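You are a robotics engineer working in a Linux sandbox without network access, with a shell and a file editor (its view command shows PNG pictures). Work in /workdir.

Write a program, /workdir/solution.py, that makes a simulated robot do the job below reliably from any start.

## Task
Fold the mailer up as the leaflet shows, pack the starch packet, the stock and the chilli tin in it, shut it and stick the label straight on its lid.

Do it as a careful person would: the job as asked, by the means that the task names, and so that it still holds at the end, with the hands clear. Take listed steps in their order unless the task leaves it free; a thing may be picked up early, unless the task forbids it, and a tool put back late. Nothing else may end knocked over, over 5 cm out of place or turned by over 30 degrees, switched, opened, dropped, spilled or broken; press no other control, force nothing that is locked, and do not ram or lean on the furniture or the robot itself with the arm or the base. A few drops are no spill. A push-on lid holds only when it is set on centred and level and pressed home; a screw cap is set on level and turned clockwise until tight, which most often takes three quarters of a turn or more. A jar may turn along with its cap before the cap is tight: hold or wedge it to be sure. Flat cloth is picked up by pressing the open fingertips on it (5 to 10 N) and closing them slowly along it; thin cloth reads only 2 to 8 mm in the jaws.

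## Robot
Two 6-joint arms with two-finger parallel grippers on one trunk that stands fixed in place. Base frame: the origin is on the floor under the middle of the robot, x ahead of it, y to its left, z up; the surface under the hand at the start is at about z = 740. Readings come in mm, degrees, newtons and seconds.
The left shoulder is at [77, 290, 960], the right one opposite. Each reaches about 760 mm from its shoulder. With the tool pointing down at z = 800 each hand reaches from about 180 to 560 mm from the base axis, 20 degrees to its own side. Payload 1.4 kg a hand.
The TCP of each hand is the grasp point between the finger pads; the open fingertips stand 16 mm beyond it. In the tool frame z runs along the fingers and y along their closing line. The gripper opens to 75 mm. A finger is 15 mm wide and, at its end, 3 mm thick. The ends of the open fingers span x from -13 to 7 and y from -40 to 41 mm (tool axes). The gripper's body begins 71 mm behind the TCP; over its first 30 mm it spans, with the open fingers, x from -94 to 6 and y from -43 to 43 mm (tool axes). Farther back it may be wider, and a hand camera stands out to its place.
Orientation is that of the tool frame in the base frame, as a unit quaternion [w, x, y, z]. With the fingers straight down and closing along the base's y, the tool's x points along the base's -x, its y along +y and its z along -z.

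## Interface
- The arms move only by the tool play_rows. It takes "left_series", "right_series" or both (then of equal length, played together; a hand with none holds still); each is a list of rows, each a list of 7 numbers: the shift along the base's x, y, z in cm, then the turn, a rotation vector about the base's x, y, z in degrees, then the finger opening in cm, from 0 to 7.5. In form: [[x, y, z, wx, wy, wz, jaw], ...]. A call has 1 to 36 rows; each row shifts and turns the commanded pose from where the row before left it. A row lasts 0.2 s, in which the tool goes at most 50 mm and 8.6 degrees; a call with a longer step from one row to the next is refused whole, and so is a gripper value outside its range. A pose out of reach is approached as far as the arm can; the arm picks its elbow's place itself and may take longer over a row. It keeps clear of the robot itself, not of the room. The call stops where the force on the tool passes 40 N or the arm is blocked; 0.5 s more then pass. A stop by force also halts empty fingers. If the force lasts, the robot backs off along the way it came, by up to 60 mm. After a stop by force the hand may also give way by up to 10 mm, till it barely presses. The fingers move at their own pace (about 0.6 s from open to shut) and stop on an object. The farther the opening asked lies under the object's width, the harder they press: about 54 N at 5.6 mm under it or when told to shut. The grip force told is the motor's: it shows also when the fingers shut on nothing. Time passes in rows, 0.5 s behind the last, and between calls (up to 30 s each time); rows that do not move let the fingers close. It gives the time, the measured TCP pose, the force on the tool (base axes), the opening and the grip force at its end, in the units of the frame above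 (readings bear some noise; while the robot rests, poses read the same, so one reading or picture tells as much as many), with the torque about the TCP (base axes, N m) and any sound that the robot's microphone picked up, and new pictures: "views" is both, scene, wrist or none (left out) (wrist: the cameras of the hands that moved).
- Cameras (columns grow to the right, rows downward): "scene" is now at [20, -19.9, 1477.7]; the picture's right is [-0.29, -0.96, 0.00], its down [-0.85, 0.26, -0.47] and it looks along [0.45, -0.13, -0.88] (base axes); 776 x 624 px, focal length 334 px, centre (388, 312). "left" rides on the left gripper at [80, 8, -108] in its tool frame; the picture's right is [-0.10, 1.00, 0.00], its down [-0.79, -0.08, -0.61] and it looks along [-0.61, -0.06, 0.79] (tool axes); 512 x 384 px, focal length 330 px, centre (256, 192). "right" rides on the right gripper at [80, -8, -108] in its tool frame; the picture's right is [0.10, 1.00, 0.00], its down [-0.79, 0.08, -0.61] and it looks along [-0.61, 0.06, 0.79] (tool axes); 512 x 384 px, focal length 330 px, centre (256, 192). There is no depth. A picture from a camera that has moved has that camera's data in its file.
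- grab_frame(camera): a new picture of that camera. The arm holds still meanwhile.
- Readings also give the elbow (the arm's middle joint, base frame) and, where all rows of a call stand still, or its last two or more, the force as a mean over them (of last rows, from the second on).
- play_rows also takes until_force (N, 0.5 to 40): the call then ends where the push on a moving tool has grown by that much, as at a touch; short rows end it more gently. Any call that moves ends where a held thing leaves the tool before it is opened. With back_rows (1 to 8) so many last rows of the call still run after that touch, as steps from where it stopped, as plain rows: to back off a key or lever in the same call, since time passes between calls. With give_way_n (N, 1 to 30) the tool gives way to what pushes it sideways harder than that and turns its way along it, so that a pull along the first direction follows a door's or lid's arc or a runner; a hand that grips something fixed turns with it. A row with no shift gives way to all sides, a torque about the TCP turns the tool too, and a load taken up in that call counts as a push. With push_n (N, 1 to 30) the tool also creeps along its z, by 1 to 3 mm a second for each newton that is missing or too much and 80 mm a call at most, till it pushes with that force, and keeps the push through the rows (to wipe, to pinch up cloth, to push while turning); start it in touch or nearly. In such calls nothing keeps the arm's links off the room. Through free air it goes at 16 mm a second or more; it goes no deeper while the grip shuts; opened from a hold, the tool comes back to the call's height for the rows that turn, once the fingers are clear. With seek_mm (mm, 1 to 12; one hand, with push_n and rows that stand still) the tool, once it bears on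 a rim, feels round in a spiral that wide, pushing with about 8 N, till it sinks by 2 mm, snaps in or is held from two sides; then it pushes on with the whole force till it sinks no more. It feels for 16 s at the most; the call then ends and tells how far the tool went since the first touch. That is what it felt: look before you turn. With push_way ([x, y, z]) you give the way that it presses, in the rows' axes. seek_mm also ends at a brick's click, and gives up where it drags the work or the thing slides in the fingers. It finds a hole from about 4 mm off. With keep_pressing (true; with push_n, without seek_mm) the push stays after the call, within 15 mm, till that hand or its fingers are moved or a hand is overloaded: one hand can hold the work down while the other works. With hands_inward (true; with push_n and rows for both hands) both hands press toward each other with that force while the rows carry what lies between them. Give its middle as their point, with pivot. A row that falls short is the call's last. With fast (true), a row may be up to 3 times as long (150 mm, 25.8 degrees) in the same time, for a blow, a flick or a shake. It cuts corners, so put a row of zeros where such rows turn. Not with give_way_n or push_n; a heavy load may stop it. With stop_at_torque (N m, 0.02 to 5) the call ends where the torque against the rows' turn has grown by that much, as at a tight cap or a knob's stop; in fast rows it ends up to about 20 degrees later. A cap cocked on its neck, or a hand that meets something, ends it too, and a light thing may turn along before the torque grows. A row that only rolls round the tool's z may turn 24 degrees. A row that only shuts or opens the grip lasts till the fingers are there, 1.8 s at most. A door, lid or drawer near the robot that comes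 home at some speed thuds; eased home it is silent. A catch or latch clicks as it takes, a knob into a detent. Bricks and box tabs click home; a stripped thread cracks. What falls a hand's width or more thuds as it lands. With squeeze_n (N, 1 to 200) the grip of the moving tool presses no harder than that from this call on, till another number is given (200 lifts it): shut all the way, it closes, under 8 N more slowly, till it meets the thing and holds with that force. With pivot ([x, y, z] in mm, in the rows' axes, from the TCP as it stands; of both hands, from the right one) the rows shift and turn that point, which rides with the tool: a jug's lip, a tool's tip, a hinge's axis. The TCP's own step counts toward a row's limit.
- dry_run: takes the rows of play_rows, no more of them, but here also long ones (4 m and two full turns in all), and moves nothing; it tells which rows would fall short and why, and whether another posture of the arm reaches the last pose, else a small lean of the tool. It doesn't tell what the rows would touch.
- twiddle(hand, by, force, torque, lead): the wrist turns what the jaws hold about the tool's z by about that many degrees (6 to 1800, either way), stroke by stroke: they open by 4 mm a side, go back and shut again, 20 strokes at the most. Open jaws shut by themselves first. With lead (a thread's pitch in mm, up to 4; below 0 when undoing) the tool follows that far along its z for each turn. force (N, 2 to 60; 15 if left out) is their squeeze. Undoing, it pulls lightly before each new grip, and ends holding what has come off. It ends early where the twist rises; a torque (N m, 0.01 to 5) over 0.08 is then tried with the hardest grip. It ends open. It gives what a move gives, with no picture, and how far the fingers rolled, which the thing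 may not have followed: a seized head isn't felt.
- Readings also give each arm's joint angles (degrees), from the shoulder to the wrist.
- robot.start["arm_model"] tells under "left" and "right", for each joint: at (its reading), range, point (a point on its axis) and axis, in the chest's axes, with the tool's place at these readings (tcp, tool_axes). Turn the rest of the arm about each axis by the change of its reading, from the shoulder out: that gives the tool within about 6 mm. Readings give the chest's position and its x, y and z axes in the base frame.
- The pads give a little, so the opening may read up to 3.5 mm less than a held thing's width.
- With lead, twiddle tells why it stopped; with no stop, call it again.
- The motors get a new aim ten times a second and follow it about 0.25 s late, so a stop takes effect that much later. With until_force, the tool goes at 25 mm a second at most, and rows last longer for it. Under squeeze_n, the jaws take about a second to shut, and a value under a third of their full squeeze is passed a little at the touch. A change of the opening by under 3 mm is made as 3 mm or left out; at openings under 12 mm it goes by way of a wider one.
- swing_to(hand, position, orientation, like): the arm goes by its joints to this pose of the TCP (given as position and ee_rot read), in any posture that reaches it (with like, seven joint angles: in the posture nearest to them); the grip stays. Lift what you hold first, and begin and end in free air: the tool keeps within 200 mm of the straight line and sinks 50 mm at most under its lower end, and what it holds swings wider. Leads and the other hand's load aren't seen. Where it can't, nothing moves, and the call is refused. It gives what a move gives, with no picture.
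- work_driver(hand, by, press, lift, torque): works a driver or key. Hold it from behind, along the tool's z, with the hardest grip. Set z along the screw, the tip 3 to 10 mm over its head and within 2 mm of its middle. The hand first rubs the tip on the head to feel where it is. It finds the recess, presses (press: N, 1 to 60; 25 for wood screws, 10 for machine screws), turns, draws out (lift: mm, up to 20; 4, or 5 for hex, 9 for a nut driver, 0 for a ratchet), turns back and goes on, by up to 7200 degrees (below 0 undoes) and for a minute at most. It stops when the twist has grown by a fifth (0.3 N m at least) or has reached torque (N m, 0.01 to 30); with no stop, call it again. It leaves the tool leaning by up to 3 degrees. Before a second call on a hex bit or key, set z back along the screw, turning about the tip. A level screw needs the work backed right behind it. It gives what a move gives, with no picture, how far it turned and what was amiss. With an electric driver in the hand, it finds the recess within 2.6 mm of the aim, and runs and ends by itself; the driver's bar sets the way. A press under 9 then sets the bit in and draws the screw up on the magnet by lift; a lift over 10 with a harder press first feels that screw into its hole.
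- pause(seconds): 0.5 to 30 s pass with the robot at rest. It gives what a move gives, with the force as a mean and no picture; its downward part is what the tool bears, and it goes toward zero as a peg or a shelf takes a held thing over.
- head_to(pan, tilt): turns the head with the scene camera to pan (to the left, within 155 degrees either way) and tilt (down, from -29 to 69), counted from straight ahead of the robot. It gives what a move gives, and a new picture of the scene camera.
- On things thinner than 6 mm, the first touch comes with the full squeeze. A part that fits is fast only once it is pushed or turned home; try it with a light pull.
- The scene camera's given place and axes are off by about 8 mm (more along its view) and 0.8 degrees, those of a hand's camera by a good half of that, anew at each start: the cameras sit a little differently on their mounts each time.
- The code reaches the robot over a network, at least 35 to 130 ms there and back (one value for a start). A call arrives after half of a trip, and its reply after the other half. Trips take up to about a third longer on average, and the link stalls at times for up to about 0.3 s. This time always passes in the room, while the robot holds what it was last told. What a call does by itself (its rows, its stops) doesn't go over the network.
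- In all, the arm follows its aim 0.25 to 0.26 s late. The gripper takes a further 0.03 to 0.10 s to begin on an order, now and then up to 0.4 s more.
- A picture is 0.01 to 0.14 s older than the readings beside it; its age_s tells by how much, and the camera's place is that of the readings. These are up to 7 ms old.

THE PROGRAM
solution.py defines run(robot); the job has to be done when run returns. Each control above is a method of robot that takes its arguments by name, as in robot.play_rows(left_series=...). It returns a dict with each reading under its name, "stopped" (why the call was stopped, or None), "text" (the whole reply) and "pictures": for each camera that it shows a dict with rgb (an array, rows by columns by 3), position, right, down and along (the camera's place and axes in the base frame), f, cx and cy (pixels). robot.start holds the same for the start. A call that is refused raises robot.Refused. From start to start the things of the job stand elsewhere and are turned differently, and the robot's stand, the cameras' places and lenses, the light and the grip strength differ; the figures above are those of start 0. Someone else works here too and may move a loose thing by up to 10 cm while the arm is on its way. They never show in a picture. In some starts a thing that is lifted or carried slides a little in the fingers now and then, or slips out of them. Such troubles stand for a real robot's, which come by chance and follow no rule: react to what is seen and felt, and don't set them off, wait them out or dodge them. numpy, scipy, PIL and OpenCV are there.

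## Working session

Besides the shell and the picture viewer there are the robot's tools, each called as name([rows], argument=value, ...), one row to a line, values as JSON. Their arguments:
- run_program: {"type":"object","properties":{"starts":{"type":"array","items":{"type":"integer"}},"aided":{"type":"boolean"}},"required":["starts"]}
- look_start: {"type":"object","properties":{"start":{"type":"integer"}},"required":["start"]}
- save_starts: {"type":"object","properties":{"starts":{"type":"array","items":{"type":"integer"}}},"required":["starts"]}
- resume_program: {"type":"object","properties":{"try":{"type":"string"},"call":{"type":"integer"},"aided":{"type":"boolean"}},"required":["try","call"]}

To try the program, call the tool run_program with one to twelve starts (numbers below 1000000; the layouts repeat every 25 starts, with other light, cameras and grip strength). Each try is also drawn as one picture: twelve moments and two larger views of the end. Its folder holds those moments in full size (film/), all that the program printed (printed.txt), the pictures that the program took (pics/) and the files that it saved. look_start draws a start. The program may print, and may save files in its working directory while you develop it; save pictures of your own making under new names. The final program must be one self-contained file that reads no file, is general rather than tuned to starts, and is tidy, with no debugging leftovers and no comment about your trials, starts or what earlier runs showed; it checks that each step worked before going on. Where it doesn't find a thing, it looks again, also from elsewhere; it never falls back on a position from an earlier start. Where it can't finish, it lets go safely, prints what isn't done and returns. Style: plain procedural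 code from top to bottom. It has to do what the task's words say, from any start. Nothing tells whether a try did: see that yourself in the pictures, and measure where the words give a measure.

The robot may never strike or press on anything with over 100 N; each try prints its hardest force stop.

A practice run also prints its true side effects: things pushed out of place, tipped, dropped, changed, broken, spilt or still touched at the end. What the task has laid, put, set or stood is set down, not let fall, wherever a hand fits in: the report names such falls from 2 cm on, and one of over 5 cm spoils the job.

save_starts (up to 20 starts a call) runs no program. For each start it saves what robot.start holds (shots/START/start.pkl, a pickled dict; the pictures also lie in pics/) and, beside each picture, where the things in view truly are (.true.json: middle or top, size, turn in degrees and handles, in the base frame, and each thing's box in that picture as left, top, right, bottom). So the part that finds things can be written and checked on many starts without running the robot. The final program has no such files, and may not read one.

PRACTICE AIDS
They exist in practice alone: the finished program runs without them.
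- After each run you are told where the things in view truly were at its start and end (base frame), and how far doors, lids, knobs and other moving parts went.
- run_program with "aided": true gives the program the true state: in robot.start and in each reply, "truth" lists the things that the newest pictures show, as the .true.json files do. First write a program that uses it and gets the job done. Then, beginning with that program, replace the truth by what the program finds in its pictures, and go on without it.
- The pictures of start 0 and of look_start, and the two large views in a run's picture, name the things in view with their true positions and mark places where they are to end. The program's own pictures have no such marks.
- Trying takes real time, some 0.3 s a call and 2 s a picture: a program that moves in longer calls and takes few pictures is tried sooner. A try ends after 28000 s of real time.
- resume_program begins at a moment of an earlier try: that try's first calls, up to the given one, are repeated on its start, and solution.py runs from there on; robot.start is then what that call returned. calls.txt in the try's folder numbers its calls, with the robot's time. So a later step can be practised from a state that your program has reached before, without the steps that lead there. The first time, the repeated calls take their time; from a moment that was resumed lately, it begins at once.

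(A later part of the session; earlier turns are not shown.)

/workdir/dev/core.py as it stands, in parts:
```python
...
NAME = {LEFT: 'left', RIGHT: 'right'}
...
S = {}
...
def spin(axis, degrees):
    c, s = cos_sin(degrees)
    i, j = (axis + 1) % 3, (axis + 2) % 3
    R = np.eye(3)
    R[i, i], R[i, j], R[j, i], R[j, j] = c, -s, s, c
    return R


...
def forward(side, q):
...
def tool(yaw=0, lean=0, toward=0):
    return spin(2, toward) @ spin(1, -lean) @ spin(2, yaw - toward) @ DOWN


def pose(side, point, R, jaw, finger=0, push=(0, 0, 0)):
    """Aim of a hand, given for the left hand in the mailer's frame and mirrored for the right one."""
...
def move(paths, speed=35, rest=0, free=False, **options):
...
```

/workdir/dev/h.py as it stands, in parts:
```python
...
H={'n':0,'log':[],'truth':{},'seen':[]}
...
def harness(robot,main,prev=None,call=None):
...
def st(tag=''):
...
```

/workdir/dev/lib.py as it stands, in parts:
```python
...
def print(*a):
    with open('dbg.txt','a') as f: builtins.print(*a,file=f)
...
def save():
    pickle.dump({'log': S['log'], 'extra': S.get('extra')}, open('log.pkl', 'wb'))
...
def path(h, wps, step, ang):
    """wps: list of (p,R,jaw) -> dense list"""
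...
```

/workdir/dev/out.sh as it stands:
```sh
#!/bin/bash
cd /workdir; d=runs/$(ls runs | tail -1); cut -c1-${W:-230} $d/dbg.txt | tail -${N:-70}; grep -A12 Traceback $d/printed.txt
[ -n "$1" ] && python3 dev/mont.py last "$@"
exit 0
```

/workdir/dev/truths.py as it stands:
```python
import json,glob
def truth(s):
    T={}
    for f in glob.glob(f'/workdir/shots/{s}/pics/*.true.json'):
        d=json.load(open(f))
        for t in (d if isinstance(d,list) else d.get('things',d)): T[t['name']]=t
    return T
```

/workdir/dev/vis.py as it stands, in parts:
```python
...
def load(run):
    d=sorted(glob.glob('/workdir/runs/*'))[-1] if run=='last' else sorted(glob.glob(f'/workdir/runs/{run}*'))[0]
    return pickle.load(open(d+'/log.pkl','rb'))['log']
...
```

resume_program(try="054_start2", call=215, aided=true)

```text
start 2: the program ran to its end; ended at 621 s after 10 calls; force stops 0; side effects: none; picture: runs/055_start2/film.png
truly, at the start (base frame, mm): mailer middle [405.0, -50.0, 741.0], turned -97.0 degrees; starch packet middle [488.0, 336.0, 754.0], turned -97.0 degrees; mailer inside top [409.0, -51.0, 743.0], turned -97.0 degrees; stock middle [575.0, 320.0, 754.0], turned -97.0 degrees; chilli tin middle [398.0, 352.0, 754.0], turned -100.0 degrees; label middle [483.0, -454.0, 815.0], turned -75.0 degrees; mailer front wall middle [308.0, -38.0, 741.0], turned to 0.0 degrees (shut 90.0, open 0.0); mailer right front ear middle [292.0, -174.0, 741.0], turned to -0.0 degrees (shut 90.0, open 0.0); mailer left inner wall middle [434.0, 177.0, 741.0], turned to 0.0 degrees (shut 90.0, open 0.0); mailer left front ear middle [327.0, 99.0, 741.0], turned to -0.0 degrees (shut 90.0, open 0.0); mailer left wall top middle [429.0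, 138.0, 741.0], turned to 0.0 degrees (shut 90.0, open 0.0); mailer left outer wall middle [424.0, 99.0, 741.0], turned to 0.0 degrees (shut 90.0, open 0.0); mailer right outer wall middle [386.0, -199.0, 741.0], turned to 0.0 degrees (shut 90.0, open 0.0); white goods tray middle [485.0, 337.0, 747.0], turned -100.0 degrees; mailer right wall top middle [381.0, -239.0, 741.0], turned to 0.0 degrees (shut 90.0, open 0.0); mailer back wall middle [502.0, -63.0, 741.0], turned to -0.0 degrees (shut 90.0, open 0.0)
truly, at the end (base frame, mm): chilli tin middle [397.0, 353.0, 754.0], turned -100.0 degrees; label middle [402.0, -29.0, 814.0], turned -80.0 degrees; mailer left wall top middle [379.0, 100.0, 815.0], turned to 88.3 degrees (shut 90.0, open 0.0); mailer right wall top middle [415.0, -117.0, 815.0], turned to 90.3 degrees (shut 90.0, open 0.0); mailer left front ear middle [346.0, 95.0, 777.0], turned to 89.5 degrees (shut 90.0, open 0.0); mailer left outer wall middle [379.0, 103.0, 778.0], turned to 89.6 degrees (shut 90.0, open 0.0); mailer right front ear middle [381.0, -123.0, 777.0], turned to 89.5 degrees (shut 90.0, open 0.0); mailer right outer wall middle [415.0, -121.0, 778.0], turned to 89.6 degrees (shut 90.0, open 0.0); mailer right lid wing middle [414.0, -109.0, 785.0], turned to 91.2 degrees (shut 90.0, open 0.0); mailer left inner wall middle [380.0, 96.0, 779.0], turned to 91.1 degrees (shut 90.0, open 0.0); mailer left lid wing middle [383.0, 86.0, 786.0], turned to 103.1 degrees (shut 90.0, open 0.0); mailer right inner wall middle [414.0, -114.0, 778.0], turned to 89.1 degrees (shut 90.0, open 0.0); mailer lid middle [397.0, -9.0, 812.0], turned to 91.2 degrees (shut 90.0, open 0.0); mailer front wall middle [336.0, -19.0, 778.0], turned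 to 89.3 degrees (shut 90.0, open 0.0); mailer tuck flap middle [339.0, -18.0, 777.0], turned to 88.5 degrees (shut 90.0, open 0.0); mailer back wall middle [457.0, 1.0, 778.0], turned to 91.0 degrees (shut 90.0, open 0.0)
truly, parts that move: mailer front wall turns from 90 (shut) to 0 (open) degrees: 0 at the start, 0 to 89.4 on the way, 89.3 at the end; mailer right front ear turns from 90 (shut) to 0 (open) degrees: -0 at the start, -0 to 89.5 on the way, 89.5 at the end; mailer left inner wall turns from 90 (shut) to 0 (open) degrees: 0 at the start, 0 to 91.1 on the way, 91.1 at the end; mailer left front ear turns from 90 (shut) to 0 (open) degrees: -0 at the start, -0 to 89.5 on the way, 89.5 at the end; mailer left wall top turns from 90 (shut) to 0 (open) degrees: 0 at the start, 0 to 88.5 on the way, 88.3 at the end; mailer left outer wall turns from 90 (shut) to 0 (open) degrees: 0 at the start, 0 to 89.6 on the way, 89.6 at the end; mailer right outer wall turns from 90 (shut) to 0 (open) degrees: 0 at the start, 0 to 89.6 on the way, 89.6 at the end; mailer right wall top turns from 90 (shut) to 0 (open) degrees: 0 at the start, 0 to 90.5 on the way, 90.3 at the end
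```

```bash
cd /workdir; dev/out.sh _ -c 6 -s 0.55 --crop 288,220,488,370 -r 1:
```

```text
#216 above L[ 27 -19 94]e[-1 -1 -1]F[-2 0 2]w24 R[-33 -20 84]e[ 1 -1 4]F[ 0 -1 2]w0 M[398 -10 741]-81,0 LLW=103? L=92 RLW=91? TF=88
     [  3.9 -19.9  81. ] -80.0 2 [66.0, 95.0, 0.0] [813.0, 829.0]
#217 press L[ 26 -17 79]e[-2 1 5]F[-2 3 12]w24 R[-33 -20 84]e[ 1 -1 4]F[1 0 3]w0 M[398 -10 741]-81,0 LLW=103? L=92 RLW=91? TF=88
     [  3.9 -19.9  81. ] -80.0 2 [66.0, 95.0, 0.0] [813.0, 829.0]
#218 open L[ 26 -17 79]e[-2 1 5]F[-2 2 12]w24 R[-29 -19 89]e[1 0 2]F[ 1 0 -2]w16 M[398 -10 741]-81,0 LLW=103? L=91 RLW=91? TF=88
     [  3.  -19.7  80. ] -80.0 2 [66.0, 95.0, 0.0] [813.0, 827.0]
#219 back L[ 26 -17 79]e[-2 1 5]F[-2 2 12]w24 R[-44 -21 86]e[-1 -2 -2]F[ 2 0 -3]w16 M[398 -10 741]-81,0 LLW=103? L=91 RLW=91? TF=88
     [  1.8 -20.5  75. ] -80.0 2 [66.0, 95.0, 0.0] [813.0, 816.0]
   #220 >> right hand out of reach, approached as far as the arm can row 5 (row 5: joint 6 at its end (1 is at the shoulder); short by 7.0 mm and 0.0 degrees)
#220 back L[ 26 -17 79]e[-2 1 5]F[-3 2 11]w24 R[-63 -21 87]e[0 0 0]F[ 1 -1 -1]w16 M[398 -10 741]-81,0 LLW=103? L=91 RLW=91? TF=88
     [  1.8 -20.5  75. ] -80.0 2 [66.0, 95.0, 0.0] [813.0, 816.0]
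#221 away L[ 26 -17 79]e[-2 1 5]F[-2 1 12]w24 R[ -41 -211 191]e[-1 -1 1]F[-4 0 -1]w48 M[398 -10 741]-81,0 LLW=103? L=91 RLW=91 TF=88
     [  1.8 -20.5  75. ] -80.0 2 [66.0, 95.0, 0.0] [813.0, 816.0]
=== away: call 221 t=602.2
#222 pressed L[ -1 -18 91]e[-1 0 1]F[0 1 0]w36 R[ -40 -211 191]e[ 0 -1 1]F[-2 0 -1]w48 M[398 -10 741]-81,0 LLW=103 L=91 RLW=91 TF=88
     [  1.  -19.4  75. ] -80.0 2 [66.0, 95.0, 0.0] [813.0, 816.0]
#223 pressed L[-23 -19 90]e[-1 -1 0]F[-4 3 -2]w36 R[ -40 -211 191]e[ 0 -1 1]F[-3 0 -1]w48 M[398 -10 741]-81,0 LLW=103 L=91 RLW=91 TF=88
     [  1.  -19.4  75. ] -80.0 2 [66.0, 95.0, 0.0] [813.0, 816.0]
#224 pressed L[-39 -18 90]e[-1 0 0]F[-1 1 0]w36 R[ -40 -211 191]e[ 0 -1 1]F[-2 0 0]w48 M[398 -10 741]-81,0 LLW=103 L=91 RLW=91 TF=88
     [  1.  -19.4  74. ] -80.0 2 [66.0, 95.0, 0.0] [812.0, 816.0]
#225 done L[-40 211 191]e[0 1 1]F[ 2 -1 -1]w50 R[ -40 -211 191]e[ 0 -1 1]F[-3 1 0]w48 M[398 -10 741]-81,0 LLW=103 L=91 RLW=91 TF=88
     [  1.  -19.4  74. ] -80.0 2 [66.0, 95.0, 0.0] [812.0, 816.0]
=== done: call 225 t=621.4
/workdir/runs/055_start2 21
```

View /workdir/pics/m.png

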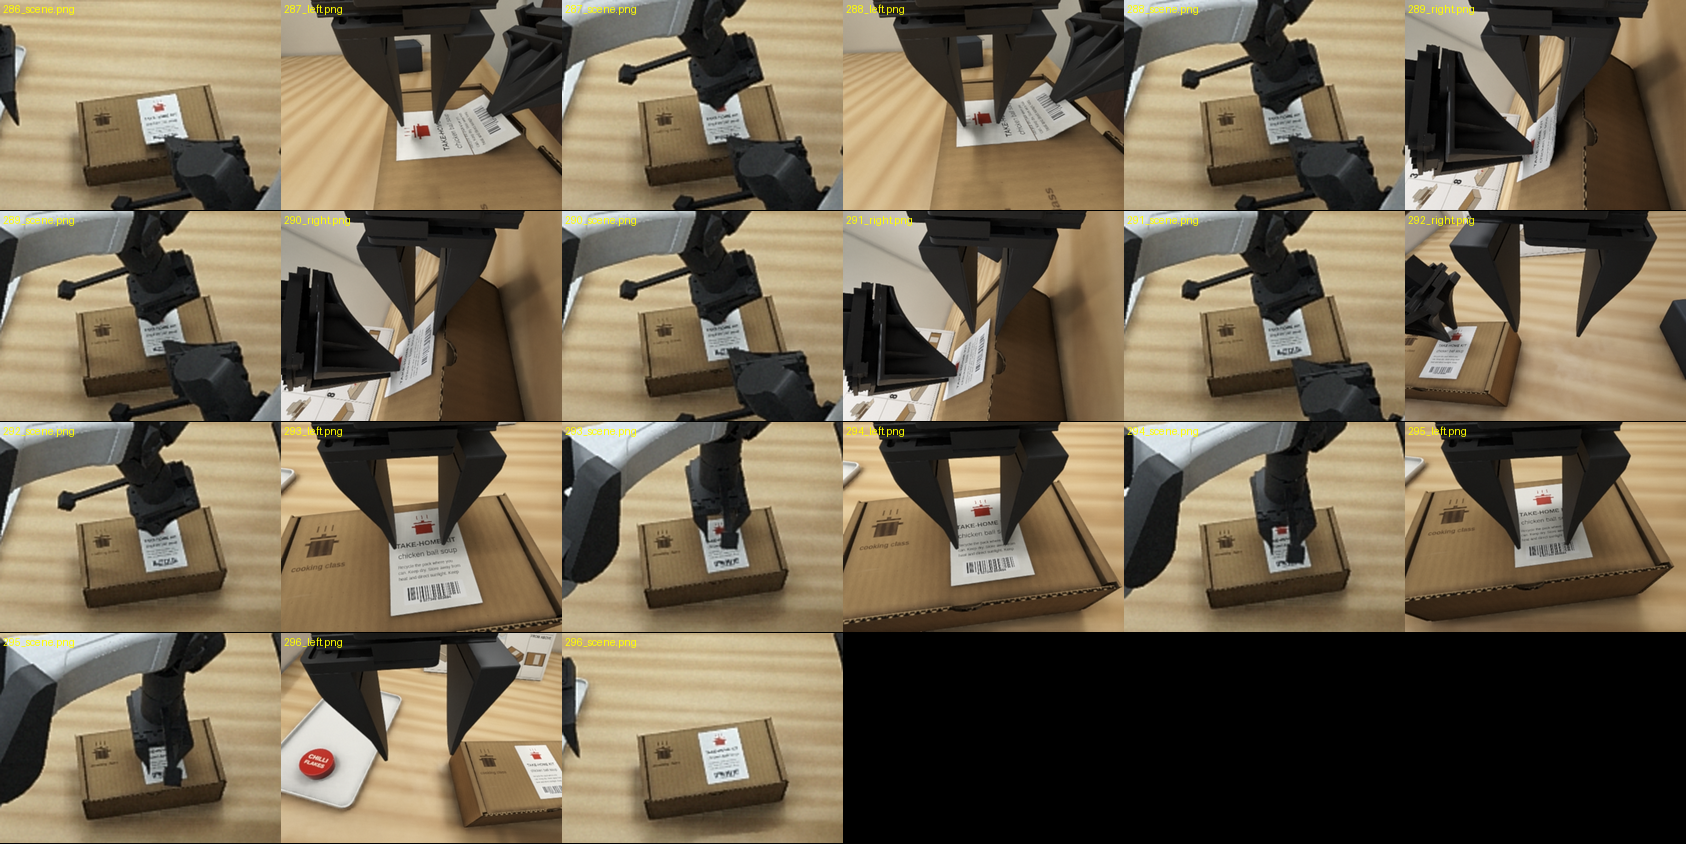

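```bash
cd /workdir
python3 - <<'E'
from PIL import Image, ImageDraw
import glob
M=Image.new('RGB',(5*388,5*280))
for s in range(25):
    f=glob.glob(f'/workdir/shots/{s}/pics/*scene.png')[0]
    im=Image.open(f).convert('RGB').crop((100,90,700,520)).resize((388,280),Image.LANCZOS)
    ImageDraw.Draw(im).text((3,3),str(s),fill=(255,0,0)); M.paste(im,(388*(s%5),280*(s//5)))
M.save('pics/m.png')
E
```

```text
(no output)
```

View /workdir/pics/m.png

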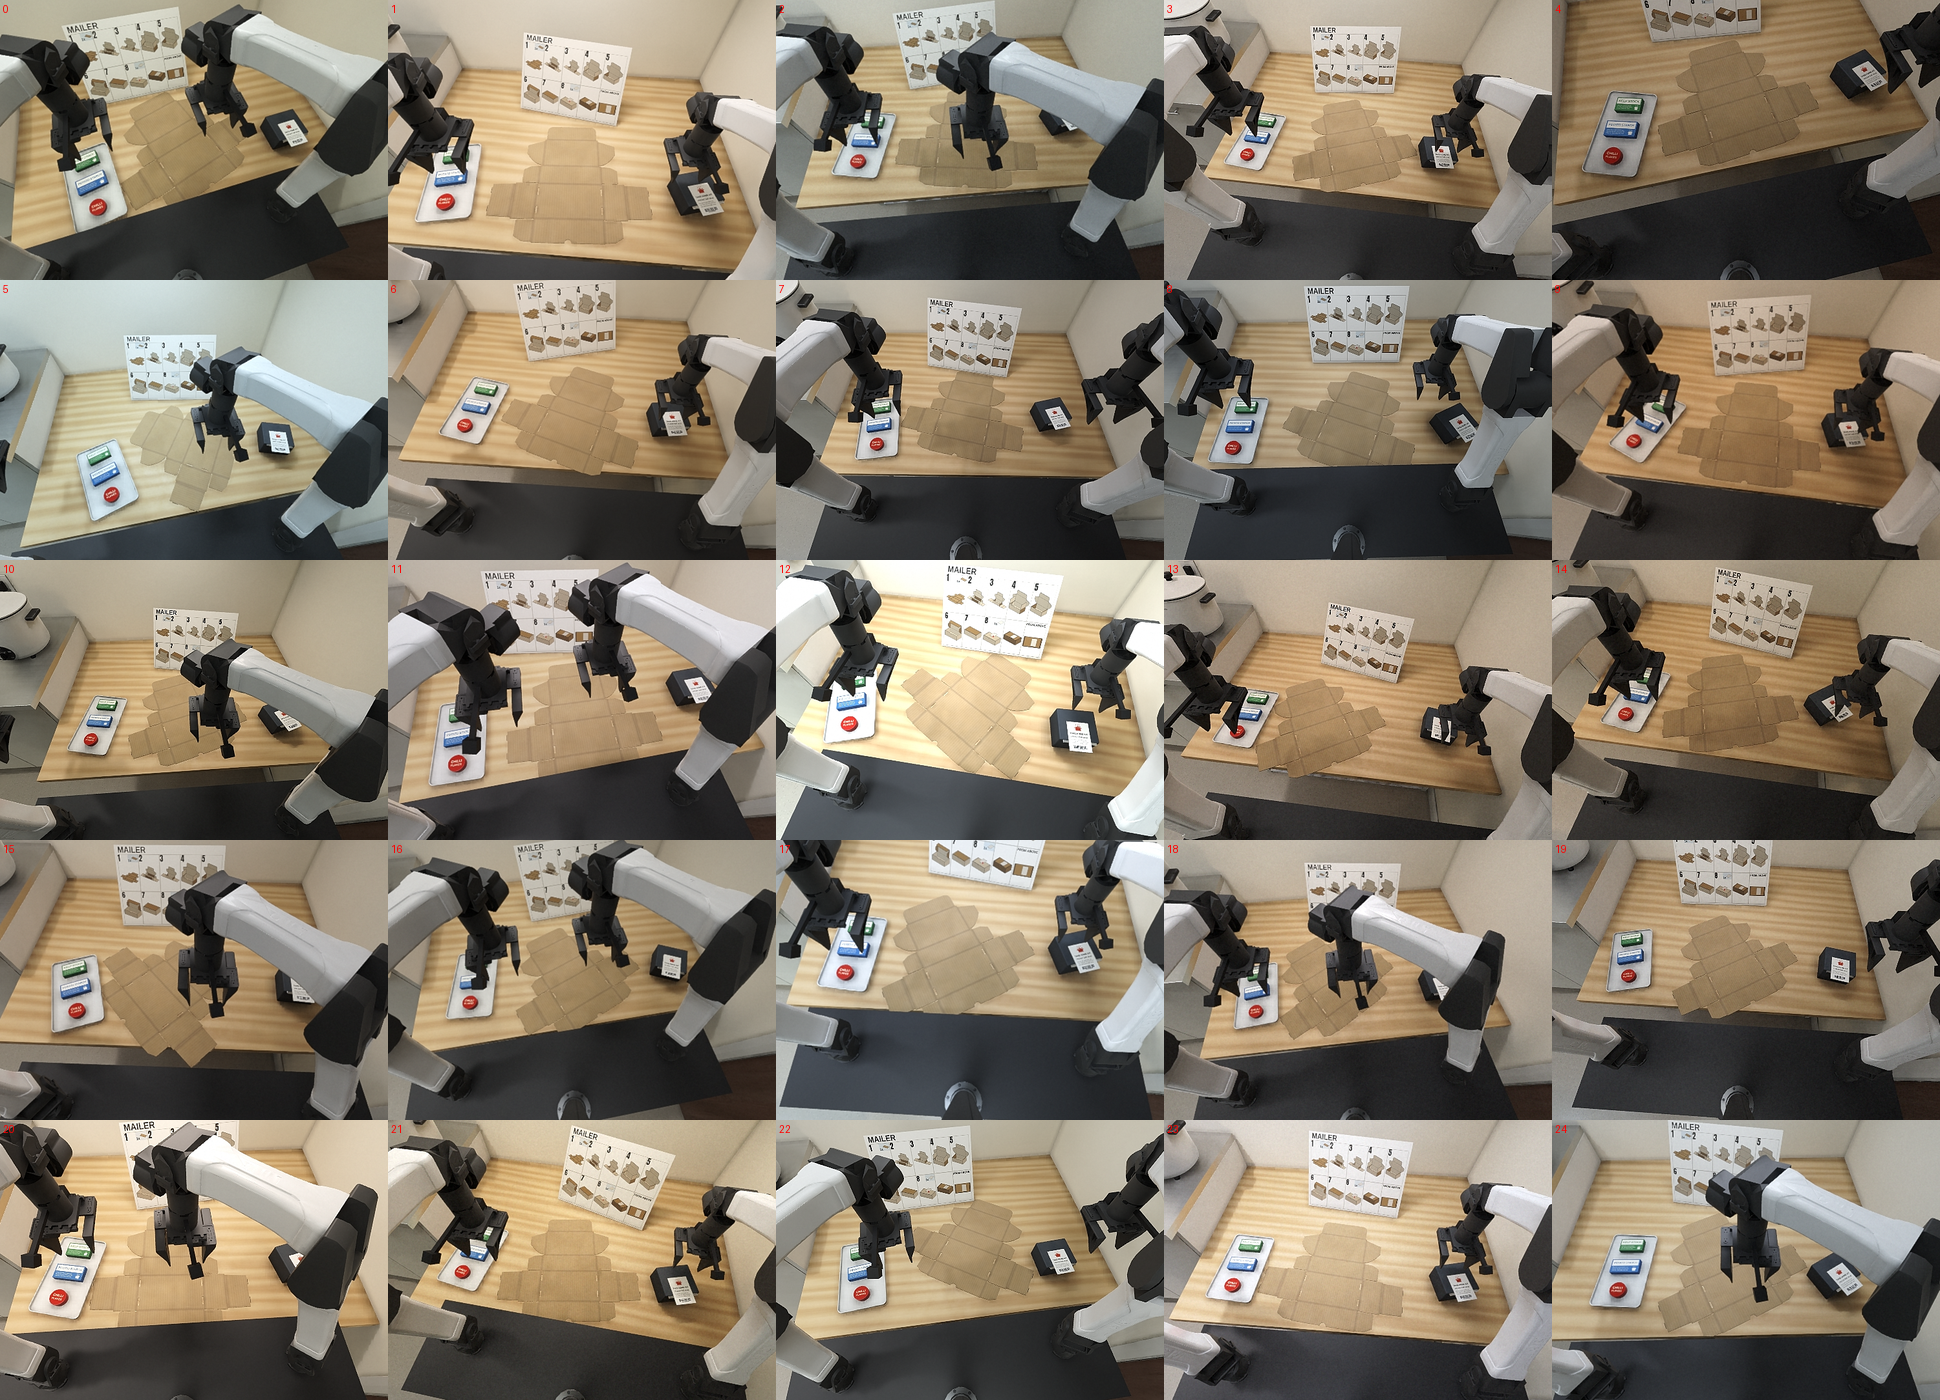

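```bash
cd /workdir; python3 - <<'E'
import pickle,numpy as np,sys
sys.path.insert(0,'dev')
from core import *
from truths import truth
np.set_printoptions(precision=1,suppress=True,linewidth=200)
for s in range(25):
    d=pickle.load(open(f'shots/{s}/start.pkl','rb')); p=d['pictures']
    e=[forward(sd,np.array(d[NAME[sd]+'_joint angles']))[0]-d[NAME[sd]+'_position'] for sd in NAME]
    print(s,d['chest position'],d['head pan, tilt'],np.array(p['scene']['position']),'f',round(p['scene']['f']),round(p['left']['f']),round(p['right']['f']),p['scene']['rgb'].shape[:2],p['left']['rgb'].shape[:2],truth(s)['mailer']['foot_top_z'],np.array(d['left_position']).round(),np.array(d['right_position']).round(),np.abs(e).max().round(1))
print(d.keys()); print(p['left'].keys())
E
cat > solution.py <<'E'
import sys; sys.path.insert(0,'/workdir/dev')
from steps import *
def run(robot): harness(robot,main)
def main():
    t=H['truth']['mailer']; S['mailer']=(np.array([390,np.clip(t['centre'][1],-60,60),740.]),np.eye(3))
    move({s:[pose(s,[-20,330,250],tool(0,10),75)] for s in NAME},free=True)
    S['reply']=S['robot'].head_to(pan=0,tilt=60)
    P=[(0,140,170,tool(0,10),75),(-40,120,110,tool(0,25),75),(60,130,100,tool(0,0),40),(0,130,100,tool(0,45),0),
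       (-30,130,110,tool(-45,15),75),(0,130,110,tool(-90,0),75),(-60,130,100,tool(-90,35,0),60),(0,130,130,tool(-90,45,-90),60),(30,140,120,spin(1,-30)@tool(-90,30,-90),30),
       (0,150,130,spin(0,-50)@tool(0,22),64),(0,130,120,spin(0,-20)@tool(0,22),64),(-20,130,110,tool(45,10),75),(-40,130,110,tool(90,8,-90),75),(30,140,140,tool(90,55,-90),50),(-30,130,110,tool(70,20),50),(100,130,110,tool(0,30),75),(0,140,170,tool(0,10),75)]
    for u,v,z,R,J in P:
        move({s:[pose(s,[u,v,z],R,J)] for s in NAME},rest=1,free=True,views='wrist'); st()
    move({s:[pose(s,[-20,330,250],tool(0,10),75)] for s in NAME},free=True,views='both')
E
```

```text
Traceback (most recent call last):
  File "<stdin>", line 8, in <module>
  File "/workdir/dev/core.py", line 37, in forward
    for angle, axis, sign, link in zip(q - [0, 0, 0, 0, 90, 0], (2, 1, 1, 1, 0, 2), (-side, 1, 1, 1, -side, -side), LINKS):
                                       ~~^~~~~~~~~~~~~~~~~~~~~
ValueError: operands could not be broadcast together with shapes (7,) (6,) 
```

run_program(starts=[1,5,8,12,17,27], aided=true)

```text
start 1: the program ran to its end; ended at 47 s after 20 calls; force stops 0; side effects: none; picture: runs/056_start1/film.png
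truly, at the start (base frame, mm): mailer middle [367.0, 38.0, 741.0], turned -87.0 degrees; starch packet middle [416.0, 452.0, 754.0], turned -77.0 degrees; mailer inside top [371.0, 38.0, 743.0], turned -87.0 degrees; stock middle [504.0, 468.0, 754.0], turned -77.0 degrees; chilli tin middle [327.0, 436.0, 754.0], turned -80.0 degrees; label middle [372.0, -374.0, 815.0], turned -75.0 degrees; label feeder middle [406.0, -364.0, 777.0], turned -75.0 degrees; mailer right inner wall middle [378.0, -191.0, 741.0], turned to 0.0 degrees (shut 90.0, open 0.0); mailer right wall top middle [376.0, -151.0, 741.0], turned to 0.0 degrees (shut 90.0, open 0.0); mailer right outer wall middle [374.0, -112.0, 741.0], turned to 0.0 degrees (shut 90.0, open 0.0); mailer right back ear middle [470.0, -94.0, 741.0], turned to 0.0 degrees (shut 90.0, open 0.0); mailer right front ear middle [277.0, -104.0, 741.0], turned to -0.0 degrees (shut 90.0, open 0.0); mailer left inner wall middle [356.0, 267.0, 741.0], turned to 0.0 degrees (shut 90.0, open 0.0); mailer left wall top middle [357.0, 228.0, 741.0], turned to 0.0 degrees (shut 90.0, open 0.0); mailer left outer wall middle [359.0, 188.0, 741.0], turned to 0.0 degrees (shut 90.0, open 0.0); mailer left front ear middle [264.0, 171.0, 741.0], turned to -0.0 degrees (shut 90.0, open 0.0)
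truly, at the end (base frame, mm): mailer middle [367.0, 38.0, 741.0], turned -87.0 degrees; starch packet middle [416.0, 452.0, 754.0], turned -77.0 degrees; mailer inside top [371.0, 38.0, 743.0], turned -87.0 degrees; stock middle [504.0, 468.0, 754.0], turned -77.0 degrees; chilli tin middle [327.0, 436.0, 754.0], turned -80.0 degrees; label middle [372.0, -374.0, 815.0], turned -75.0 degrees; label feeder middle [406.0, -364.0, 777.0], turned -75.0 degrees; white goods tray middle [414.0, 452.0, 747.0], turned -80.0 degrees; mailer left inner wall middle [356.0, 267.0, 741.0], turned to 0.0 degrees (shut 90.0, open 0.0); mailer right inner wall middle [378.0, -191.0, 741.0], turned to 0.0 degrees (shut 90.0, open 0.0); mailer left wall top middle [357.0, 228.0, 741.0], turned to 0.0 degrees (shut 90.0, open 0.0); mailer right wall top middle [376.0, -151.0, 741.0], turned to 0.0 degrees (shut 90.0, open 0.0); mailer left outer wall middle [359.0, 188.0, 741.0], turned to 0.0 degrees (shut 90.0, open 0.0); mailer right outer wall middle [374.0, -112.0, 741.0], turned to 0.0 degrees (shut 90.0, open 0.0); mailer left back ear middle [457.0, 180.0, 741.0], turned to 0.0 degrees (shut 90.0, open 0.0); mailer right front ear middle [277.0, -104.0, 741.0], turned to -0.0 degrees (shut 90.0, open 0.0)
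truly, parts that move: mailer right inner wall turns from 90 (shut) to 0 (open) degrees: 0 at the start, 0 to 0 on the way, 0 at the end; mailer right wall top turns from 90 (shut) to 0 (open) degrees: 0 at the start, 0 to 0 on the way, 0 at the end; mailer right outer wall turns from 90 (shut) to 0 (open) degrees: 0 at the start, 0 to 0 on the way, 0 at the end; mailer right back ear turns from 90 (shut) to 0 (open) degrees: 0 at the start, 0 to 0 on the way, 0 at the end; mailer right front ear turns from 90 (shut) to 0 (open) degrees: -0 at the start, -0 to -0 on the way, -0 at the end; mailer left inner wall turns from 90 (shut) to 0 (open) degrees: 0 at the start, 0 to 0 on the way, 0 at the end; mailer left wall top turns from 90 (shut) to 0 (open) degrees: 0 at the start, 0 to 0 on the way, 0 at the end; mailer left outer wall turns from 90 (shut) to 0 (open) degrees: 0 at the start, 0 to 0 on the way, 0 at the end

start 5: the program ran to its end; ended at 48 s after 20 calls; force stops 0; side effects: none; picture: runs/056_start5/film.png
truly, at the start (base frame, mm): mailer middle [452.0, -178.0, 741.0], turned -30.0 degrees; starch packet middle [394.0, 234.0, 754.0], turned -69.0 degrees; mailer inside top [454.0, -175.0, 743.0], turned -30.0 degrees; stock middle [478.0, 262.0, 754.0], turned -69.0 degrees; chilli tin middle [307.0, 206.0, 754.0], turned -72.0 degrees; label middle [375.0, -459.0, 815.0], turned -108.0 degrees; mailer left front ear middle [284.0, -192.0, 741.0], turned to -0.0 degrees (shut 90.0, open 0.0); mailer left outer wall middle [322.0, -102.0, 741.0], turned to 0.0 degrees (shut 90.0, open 0.0); mailer left wall top middle [288.0, -82.0, 741.0], turned to 0.0 degrees (shut 90.0, open 0.0); mailer left inner wall middle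 [254.0, -62.0, 741.0], turned to 0.0 degrees (shut 90.0, open 0.0); mailer left back ear middle [382.0, -25.0, 741.0], turned to 0.0 degrees (shut 90.0, open 0.0); mailer front wall middle [402.0, -263.0, 741.0], turned to 0.0 degrees (shut 90.0, open 0.0); mailer back wall middle [501.0, -94.0, 741.0], turned to -0.0 degrees (shut 90.0, open 0.0); white goods tray middle [391.0, 233.0, 747.0], turned -72.0 degrees; mailer left lid wing middle [439.0, 55.0, 741.0], turned to 0.0 degrees (shut 90.0, open 0.0); mailer right front ear middle [521.0, -331.0, 741.0], turned to -0.0 degrees (shut 90.0, open 0.0)
truly, at the end (base frame, mm): mailer middle [452.0, -178.0, 741.0], turned -30.0 degrees; starch packet middle [394.0, 234.0, 754.0], turned -69.0 degrees; mailer inside top [454.0, -175.0, 743.0], turned -30.0 degrees; stock middle [478.0, 262.0, 754.0], turned -69.0 degrees; chilli tin middle [307.0, 206.0, 754.0], turned -72.0 degrees; label middle [375.0, -459.0, 815.0], turned -108.0 degrees; label feeder middle [409.0, -470.0, 777.0], turned -108.0 degrees; white goods tray middle [391.0, 233.0, 747.0], turned -72.0 degrees; mailer front wall middle [402.0, -263.0, 741.0], turned to 0.0 degrees (shut 90.0, open 0.0); mailer right front ear middle [521.0, -331.0, 741.0], turned to -0.0 degrees (shut 90.0, open 0.0); mailer left front ear middle [284.0, -192.0, 741.0], turned to -0.0 degrees (shut 90.0, open 0.0); mailer left lid wing middle [439.0, 55.0, 741.0], turned to 0.0 degrees (shut 90.0, open 0.0); mailer right outer wall middle [581.0, -254.0, 741.0], turned to 0.0 degrees (shut 90.0, open 0.0); mailer right wall top middle [615.0, -275.0, 741.0], turned to 0.0 degrees (shut 90.0, open 0.0); mailer left back ear middle [382.0, -25.0, 741.0], turned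 to 0.0 degrees (shut 90.0, open 0.0); mailer left outer wall middle [322.0, -102.0, 741.0], turned to 0.0 degrees (shut 90.0, open 0.0)
truly, parts that move: mailer left front ear turns from 90 (shut) to 0 (open) degrees: -0 at the start, -0 to -0 on the way, -0 at the end; mailer left outer wall turns from 90 (shut) to 0 (open) degrees: 0 at the start, 0 to 0 on the way, 0 at the end; mailer left wall top turns from 90 (shut) to 0 (open) degrees: 0 at the start, 0 to 0 on the way, 0 at the end; mailer left inner wall turns from 90 (shut) to 0 (open) degrees: 0 at the start, 0 to 0 on the way, 0 at the end; mailer left back ear turns from 90 (shut) to 0 (open) degrees: 0 at the start, 0 to 0 on the way, 0 at the end; mailer front wall turns from 90 (shut) to 0 (open) degrees: 0 at the start, 0 to 0 on the way, 0 at the end; mailer back wall turns from 90 (shut) to 0 (open) degrees: -0 at the start, -0 to -0 on the way, -0 at the end; mailer left lid wing turns from 90 (shut) to 0 (open) degrees: 0 at the start, 0 to 0 on the way, 0 at the end

start 8: the program ran to its end; ended at 47 s after 20 calls; force stops 0; side effects: none; picture: runs/056_start8/film.png
truly, at the start (base frame, mm): mailer middle [310.0, 1.0, 741.0], turned -111.0 degrees; starch packet middle [358.0, 434.0, 754.0], turned -91.0 degrees; mailer inside top [314.0, 0.0, 743.0], turned -111.0 degrees; stock middle [446.0, 428.0, 754.0], turned -91.0 degrees; chilli tin middle [267.0, 441.0, 754.0], turned -94.0 degrees; label middle [303.0, -432.0, 815.0], turned -66.0 degrees; label feeder middle [336.0, -418.0, 777.0], turned -66.0 degrees; mailer right lid wing middle [445.0, -190.0, 741.0], turned to 0.0 degrees (shut 90.0, open 0.0); mailer right back ear middle [351.0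, -162.0, 741.0], turned to 0.0 degrees (shut 90.0, open 0.0); mailer right inner wall middle [228.0, -213.0, 741.0], turned to 0.0 degrees (shut 90.0, open 0.0); mailer right wall top middle [242.0, -176.0, 741.0], turned to 0.0 degrees (shut 90.0, open 0.0); mailer right outer wall middle [256.0, -139.0, 741.0], turned to 0.0 degrees (shut 90.0, open 0.0); mailer lid middle [492.0, -69.0, 741.0], turned to -0.0 degrees (shut 90.0, open 0.0); mailer left inner wall middle [392.0, 215.0, 741.0], turned to 0.0 degrees (shut 90.0, open 0.0); white goods tray middle [355.0, 435.0, 747.0], turned -94.0 degrees; mailer back wall middle [402.0, -34.0, 741.0], turned to -0.0 degrees (shut 90.0, open 0.0)
truly, at the end (base frame, mm): mailer middle [310.0, 1.0, 741.0], turned -111.0 degrees; starch packet middle [358.0, 434.0, 754.0], turned -91.0 degrees; mailer inside top [314.0, 0.0, 743.0], turned -111.0 degrees; stock middle [446.0, 428.0, 754.0], turned -91.0 degrees; chilli tin middle [267.0, 441.0, 754.0], turned -94.0 degrees; label middle [303.0, -432.0, 815.0], turned -66.0 degrees; label feeder middle [336.0, -418.0, 777.0], turned -66.0 degrees; white goods tray middle [355.0, 435.0, 747.0], turned -94.0 degrees; mailer left inner wall middle [392.0, 215.0, 741.0], turned to 0.0 degrees (shut 90.0, open 0.0); mailer left wall top middle [378.0, 178.0, 741.0], turned to 0.0 degrees (shut 90.0, open 0.0); mailer right lid wing middle [445.0, -190.0, 741.0], turned to 0.0 degrees (shut 90.0, open 0.0); mailer right back ear middle [351.0, -162.0, 741.0], turned to 0.0 degrees (shut 90.0, open 0.0); mailer right inner wall middle [228.0, -213.0, 741.0], turned to 0.0 degrees (shut 90.0, open 0.0); mailer left outer wall middle [364.0, 141.0, 741.0], turned to 0.0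 degrees (shut 90.0, open 0.0); mailer right wall top middle [242.0, -176.0, 741.0], turned to 0.0 degrees (shut 90.0, open 0.0); mailer left front ear middle [269.0, 164.0, 741.0], turned to -0.0 degrees (shut 90.0, open 0.0)
truly, parts that move: mailer right lid wing turns from 90 (shut) to 0 (open) degrees: 0 at the start, 0 to 0 on the way, 0 at the end; mailer right back ear turns from 90 (shut) to 0 (open) degrees: 0 at the start, 0 to 0 on the way, 0 at the end; mailer right inner wall turns from 90 (shut) to 0 (open) degrees: 0 at the start, 0 to 0 on the way, 0 at the end; mailer right wall top turns from 90 (shut) to 0 (open) degrees: 0 at the start, 0 to 0 on the way, 0 at the end; mailer right outer wall turns from 90 (shut) to 0 (open) degrees: 0 at the start, 0 to 0 on the way, 0 at the end; mailer lid turns from 90 (shut) to 0 (open) degrees: -0 at the start, -0 to -0 on the way, -0 at the end; mailer left inner wall turns from 90 (shut) to 0 (open) degrees: 0 at the start, 0 to 0 on the way, 0 at the end; mailer back wall turns from 90 (shut) to 0 (open) degrees: -0 at the start, -0 to -0 on the way, -0 at the end

start 12: the program ran to its end; ended at 47 s after 20 calls; force stops 0; side effects: none; picture: runs/056_start12/film.png
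truly, at the start (base frame, mm): mailer middle [379.0, 75.0, 741.0], turned -123.0 degrees; starch packet middle [370.0, 480.0, 754.0], turned -69.0 degrees; mailer inside top [382.0, 73.0, 743.0], turned -123.0 degrees; stock middle [455.0, 507.0, 754.0], turned -69.0 degrees; chilli tin middle [284.0, 452.0, 754.0], turned -72.0 degrees; label middle [334.0, -302.0, 815.0], turned -87.0 degrees; label feeder middle [369.0, -301.0, 777.0], turned -87.0 degrees; mailer right lid wing middle [472.0, -139.0, 741.0], turned to 0.0 degrees (shut 90.0, open 0.0); mailer right back ear middle [386.0, -93.0, 741.0], turned to 0.0 degrees (shut 90.0, open 0.0); mailer right inner wall middle [255.0, -117.0, 741.0], turned to 0.0 degrees (shut 90.0, open 0.0); mailer left front ear middle [372.0, 243.0, 741.0], turned to -0.0 degrees (shut 90.0, open 0.0); mailer right wall top middle [276.0, -84.0, 741.0], turned to 0.0 degrees (shut 90.0, open 0.0); mailer right outer wall middle [298.0, -51.0, 741.0], turned to 0.0 degrees (shut 90.0, open 0.0); mailer front wall middle [297.0, 128.0, 741.0], turned to 0.0 degrees (shut 90.0, open 0.0); mailer left outer wall middle [460.0, 201.0, 741.0], turned to 0.0 degrees (shut 90.0, open 0.0); mailer lid middle [542.0, -30.0, 741.0], turned to -0.0 degrees (shut 90.0, open 0.0)
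truly, at the end (base frame, mm): mailer middle [379.0, 75.0, 741.0], turned -123.0 degrees; starch packet middle [370.0, 480.0, 754.0], turned -69.0 degrees; mailer inside top [382.0, 73.0, 743.0], turned -123.0 degrees; stock middle [455.0, 507.0, 754.0], turned -69.0 degrees; chilli tin middle [284.0, 452.0, 754.0], turned -72.0 degrees; label middle [334.0, -302.0, 815.0], turned -87.0 degrees; label feeder middle [369.0, -301.0, 777.0], turned -87.0 degrees; white goods tray middle [368.0, 479.0, 747.0], turned -72.0 degrees; mailer left front ear middle [372.0, 243.0, 741.0], turned to -0.0 degrees (shut 90.0, open 0.0); mailer right lid wing middle [472.0, -139.0, 741.0], turned to 0.0 degrees (shut 90.0, open 0.0); mailer left inner wall middle [503.0, 268.0, 741.0], turned to 0.0 degrees (shut 90.0, open 0.0); mailer right back ear middle [386.0, -93.0, 741.0], turned to 0.0 degrees (shut 90.0, open 0.0); mailer left wall top middle [482.0, 235.0, 741.0], turned to 0.0 degrees (shut 90.0, open 0.0); mailer right inner wall middle [255.0, -117.0, 741.0], turned to 0.0 degrees (shut 90.0, open 0.0); mailer left outer wall middle [460.0, 201.0, 741.0], turned to 0.0 degrees (shut 90.0, open 0.0); mailer right wall top middle [276.0, -84.0, 741.0], turned to 0.0 degrees (shut 90.0, open 0.0)
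truly, parts that move: mailer right lid wing turns from 90 (shut) to 0 (open) degrees: 0 at the start, 0 to 0 on the way, 0 at the end; mailer right back ear turns from 90 (shut) to 0 (open) degrees: 0 at the start, 0 to 0 on the way, 0 at the end; mailer right inner wall turns from 90 (shut) to 0 (open) degrees: 0 at the start, 0 to 0 on the way, 0 at the end; mailer left front ear turns from 90 (shut) to 0 (open) degrees: -0 at the start, -0 to -0 on the way, -0 at the end; mailer right wall top turns from 90 (shut) to 0 (open) degrees: 0 at the start, 0 to 0 on the way, 0 at the end; mailer right outer wall turns from 90 (shut) to 0 (open) degrees: 0 at the start, 0 to 0 on the way, 0 at the end; mailer front wall turns from 90 (shut) to 0 (open) degrees: 0 at the start, 0 to 0 on the way, 0 at the end; mailer left outer wall turns from 90 (shut) to 0 (open) degrees: 0 at the start, 0 to 0 on the way, 0 at the end

start 17: the program ran to its end; ended at 46 s after 20 calls; force stops 0; side effects: none; picture: runs/056_start17/film.png
truly, at the start (base frame, mm): mailer middle [344.0, 32.0, 741.0], turned -62.0 degrees; starch packet middle [403.0, 409.0, 754.0], turned -92.0 degrees; mailer inside top [347.0, 33.0, 743.0], turned -62.0 degrees; stock middle [491.0, 401.0, 754.0], turned -92.0 degrees; chilli tin middle [312.0, 417.0, 754.0], turned -95.0 degrees; label middle [376.0, -357.0, 815.0], turned -73.0 degrees; label feeder middle [410.0, -346.0, 777.0], turned -73.0 degrees; mailer right inner wall middle [453.0, -170.0, 741.0], turned to 0.0 degrees (shut 90.0, open 0.0); mailer right wall top middle [434.0, -135.0, 741.0], turned to 0.0 degrees (shut 90.0, open 0.0); mailer right front ear middle [324.0, -135.0, 741.0], turned to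 -0.0 degrees (shut 90.0, open 0.0); mailer right outer wall middle [415.0, -100.0, 741.0], turned to 0.0 degrees (shut 90.0, open 0.0); mailer left inner wall middle [235.0, 233.0, 741.0], turned to 0.0 degrees (shut 90.0, open 0.0); mailer left wall top middle [254.0, 199.0, 741.0], turned to 0.0 degrees (shut 90.0, open 0.0); mailer left outer wall middle [273.0, 164.0, 741.0], turned to 0.0 degrees (shut 90.0, open 0.0); mailer left back ear middle [364.0, 199.0, 741.0], turned to 0.0 degrees (shut 90.0, open 0.0); mailer right back ear middle [494.0, -44.0, 741.0], turned to 0.0 degrees (shut 90.0, open 0.0)
truly, at the end (base frame, mm): mailer middle [344.0, 32.0, 741.0], turned -62.0 degrees; starch packet middle [403.0, 409.0, 754.0], turned -92.0 degrees; mailer inside top [347.0, 33.0, 743.0], turned -62.0 degrees; stock middle [491.0, 401.0, 754.0], turned -92.0 degrees; chilli tin middle [312.0, 417.0, 754.0], turned -95.0 degrees; label middle [376.0, -357.0, 815.0], turned -73.0 degrees; label feeder middle [410.0, -346.0, 777.0], turned -73.0 degrees; white goods tray middle [400.0, 409.0, 747.0], turned -95.0 degrees; mailer left lid wing middle [454.0, 238.0, 741.0], turned to 0.0 degrees (shut 90.0, open 0.0); mailer right inner wall middle [453.0, -170.0, 741.0], turned to 0.0 degrees (shut 90.0, open 0.0); mailer left back ear middle [364.0, 199.0, 741.0], turned to 0.0 degrees (shut 90.0, open 0.0); mailer right front ear middle [324.0, -135.0, 741.0], turned to -0.0 degrees (shut 90.0, open 0.0); mailer right wall top middle [434.0, -135.0, 741.0], turned to 0.0 degrees (shut 90.0, open 0.0); mailer left inner wall middle [235.0, 233.0, 741.0], turned to 0.0 degrees (shut 90.0, open 0.0); mailer left wall top middle [254.0, 199.0, 741.0], turned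 to 0.0 degrees (shut 90.0, open 0.0); mailer right outer wall middle [415.0, -100.0, 741.0], turned to 0.0 degrees (shut 90.0, open 0.0)
truly, parts that move: mailer right inner wall turns from 90 (shut) to 0 (open) degrees: 0 at the start, 0 to 0 on the way, 0 at the end; mailer right wall top turns from 90 (shut) to 0 (open) degrees: 0 at the start, 0 to 0 on the way, 0 at the end; mailer right front ear turns from 90 (shut) to 0 (open) degrees: -0 at the start, -0 to -0 on the way, -0 at the end; mailer right outer wall turns from 90 (shut) to 0 (open) degrees: 0 at the start, 0 to 0 on the way, 0 at the end; mailer left inner wall turns from 90 (shut) to 0 (open) degrees: 0 at the start, 0 to 0 on the way, 0 at the end; mailer left wall top turns from 90 (shut) to 0 (open) degrees: 0 at the start, 0 to 0 on the way, 0 at the end; mailer left outer wall turns from 90 (shut) to 0 (open) degrees: 0 at the start, 0 to 0 on the way, 0 at the end; mailer left back ear turns from 90 (shut) to 0 (open) degrees: 0 at the start, 0 to 0 on the way, 0 at the end

start 27: the program ran to its end; ended at 49 s after 20 calls; force stops 0; side effects: none; picture: runs/056_start27/film.png
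truly, at the start (base frame, mm): mailer middle [405.0, -50.0, 741.0], turned -97.0 degrees; starch packet middle [488.0, 336.0, 754.0], turned -97.0 degrees; mailer inside top [409.0, -51.0, 743.0], turned -97.0 degrees; stock middle [575.0, 320.0, 754.0], turned -97.0 degrees; chilli tin middle [398.0, 352.0, 754.0], turned -100.0 degrees; mailer front wall middle [308.0, -38.0, 741.0], turned to 0.0 degrees (shut 90.0, open 0.0); mailer right front ear middle [292.0, -174.0, 741.0], turned to -0.0 degrees (shut 90.0, open 0.0); mailer left front ear middle [327.0, 99.0, 741.0], turned to -0.0 degrees (shut 90.0, open 0.0); mailer right outer wall middle [386.0, -199.0, 741.0], turned to 0.0 degrees (shut 90.0, open 0.0); mailer right wall top middle [381.0, -239.0, 741.0], turned to 0.0 degrees (shut 90.0, open 0.0); mailer left outer wall middle [424.0, 99.0, 741.0], turned to 0.0 degrees (shut 90.0, open 0.0); mailer back wall middle [502.0, -63.0, 741.0], turned to -0.0 degrees (shut 90.0, open 0.0); mailer right inner wall middle [376.0, -277.0, 741.0], turned to 0.0 degrees (shut 90.0, open 0.0); mailer left wall top middle [429.0, 138.0, 741.0], turned to 0.0 degrees (shut 90.0, open 0.0); mailer right back ear middle [483.0, -199.0, 741.0], turned to 0.0 degrees (shut 90.0, open 0.0); white goods tray middle [485.0, 337.0, 747.0], turned -100.0 degrees
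truly, at the end (base frame, mm): mailer middle [405.0, -50.0, 741.0], turned -97.0 degrees; starch packet middle [488.0, 336.0, 754.0], turned -97.0 degrees; mailer inside top [409.0, -51.0, 743.0], turned -97.0 degrees; stock middle [575.0, 320.0, 754.0], turned -97.0 degrees; chilli tin middle [398.0, 352.0, 754.0], turned -100.0 degrees; label middle [483.0, -454.0, 815.0], turned -75.0 degrees; label feeder middle [517.0, -445.0, 777.0], turned -75.0 degrees; mailer right inner wall middle [376.0, -277.0, 741.0], turned to 0.0 degrees (shut 90.0, open 0.0); white goods tray middle [485.0, 337.0, 747.0], turned -100.0 degrees; mailer left inner wall middle [434.0, 177.0, 741.0], turned to 0.0 degrees (shut 90.0, open 0.0); mailer right wall top middle [381.0, -239.0, 741.0], turned to 0.0 degrees (shut 90.0, open 0.0); mailer left wall top middle [429.0, 138.0, 741.0], turned to 0.0 degrees (shut 90.0, open 0.0); mailer right outer wall middle [386.0, -199.0, 741.0], turned to 0.0 degrees (shut 90.0, open 0.0); mailer left front ear middle [327.0, 99.0, 741.0], turned to -0.0 degrees (shut 90.0, open 0.0); mailer left outer wall middle [424.0, 99.0, 741.0], turned to 0.0 degrees (shut 90.0, open 0.0); mailer right back ear middle [483.0, -199.0, 741.0], turned to 0.0 degrees (shut 90.0, open 0.0)
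truly, parts that move: mailer front wall turns from 90 (shut) to 0 (open) degrees: 0 at the start, 0 to 0 on the way, 0 at the end; mailer right front ear turns from 90 (shut) to 0 (open) degrees: -0 at the start, -0 to -0 on the way, -0 at the end; mailer left front ear turns from 90 (shut) to 0 (open) degrees: -0 at the start, -0 to -0 on the way, -0 at the end; mailer right outer wall turns from 90 (shut) to 0 (open) degrees: 0 at the start, 0 to 0 on the way, 0 at the end; mailer right wall top turns from 90 (shut) to 0 (open) degrees: 0 at the start, 0 to 0 on the way, 0 at the end; mailer left outer wall turns from 90 (shut) to 0 (open) degrees: 0 at the start, 0 to 0 on the way, 0 at the end; mailer back wall turns from 90 (shut) to 0 (open) degrees: -0 at the start, -0 to -0 on the way, -0 at the end; mailer right inner wall turns from 90 (shut) to 0 (open) degrees: 0 at the start, 0 to 0 on the way, 0 at the end
```

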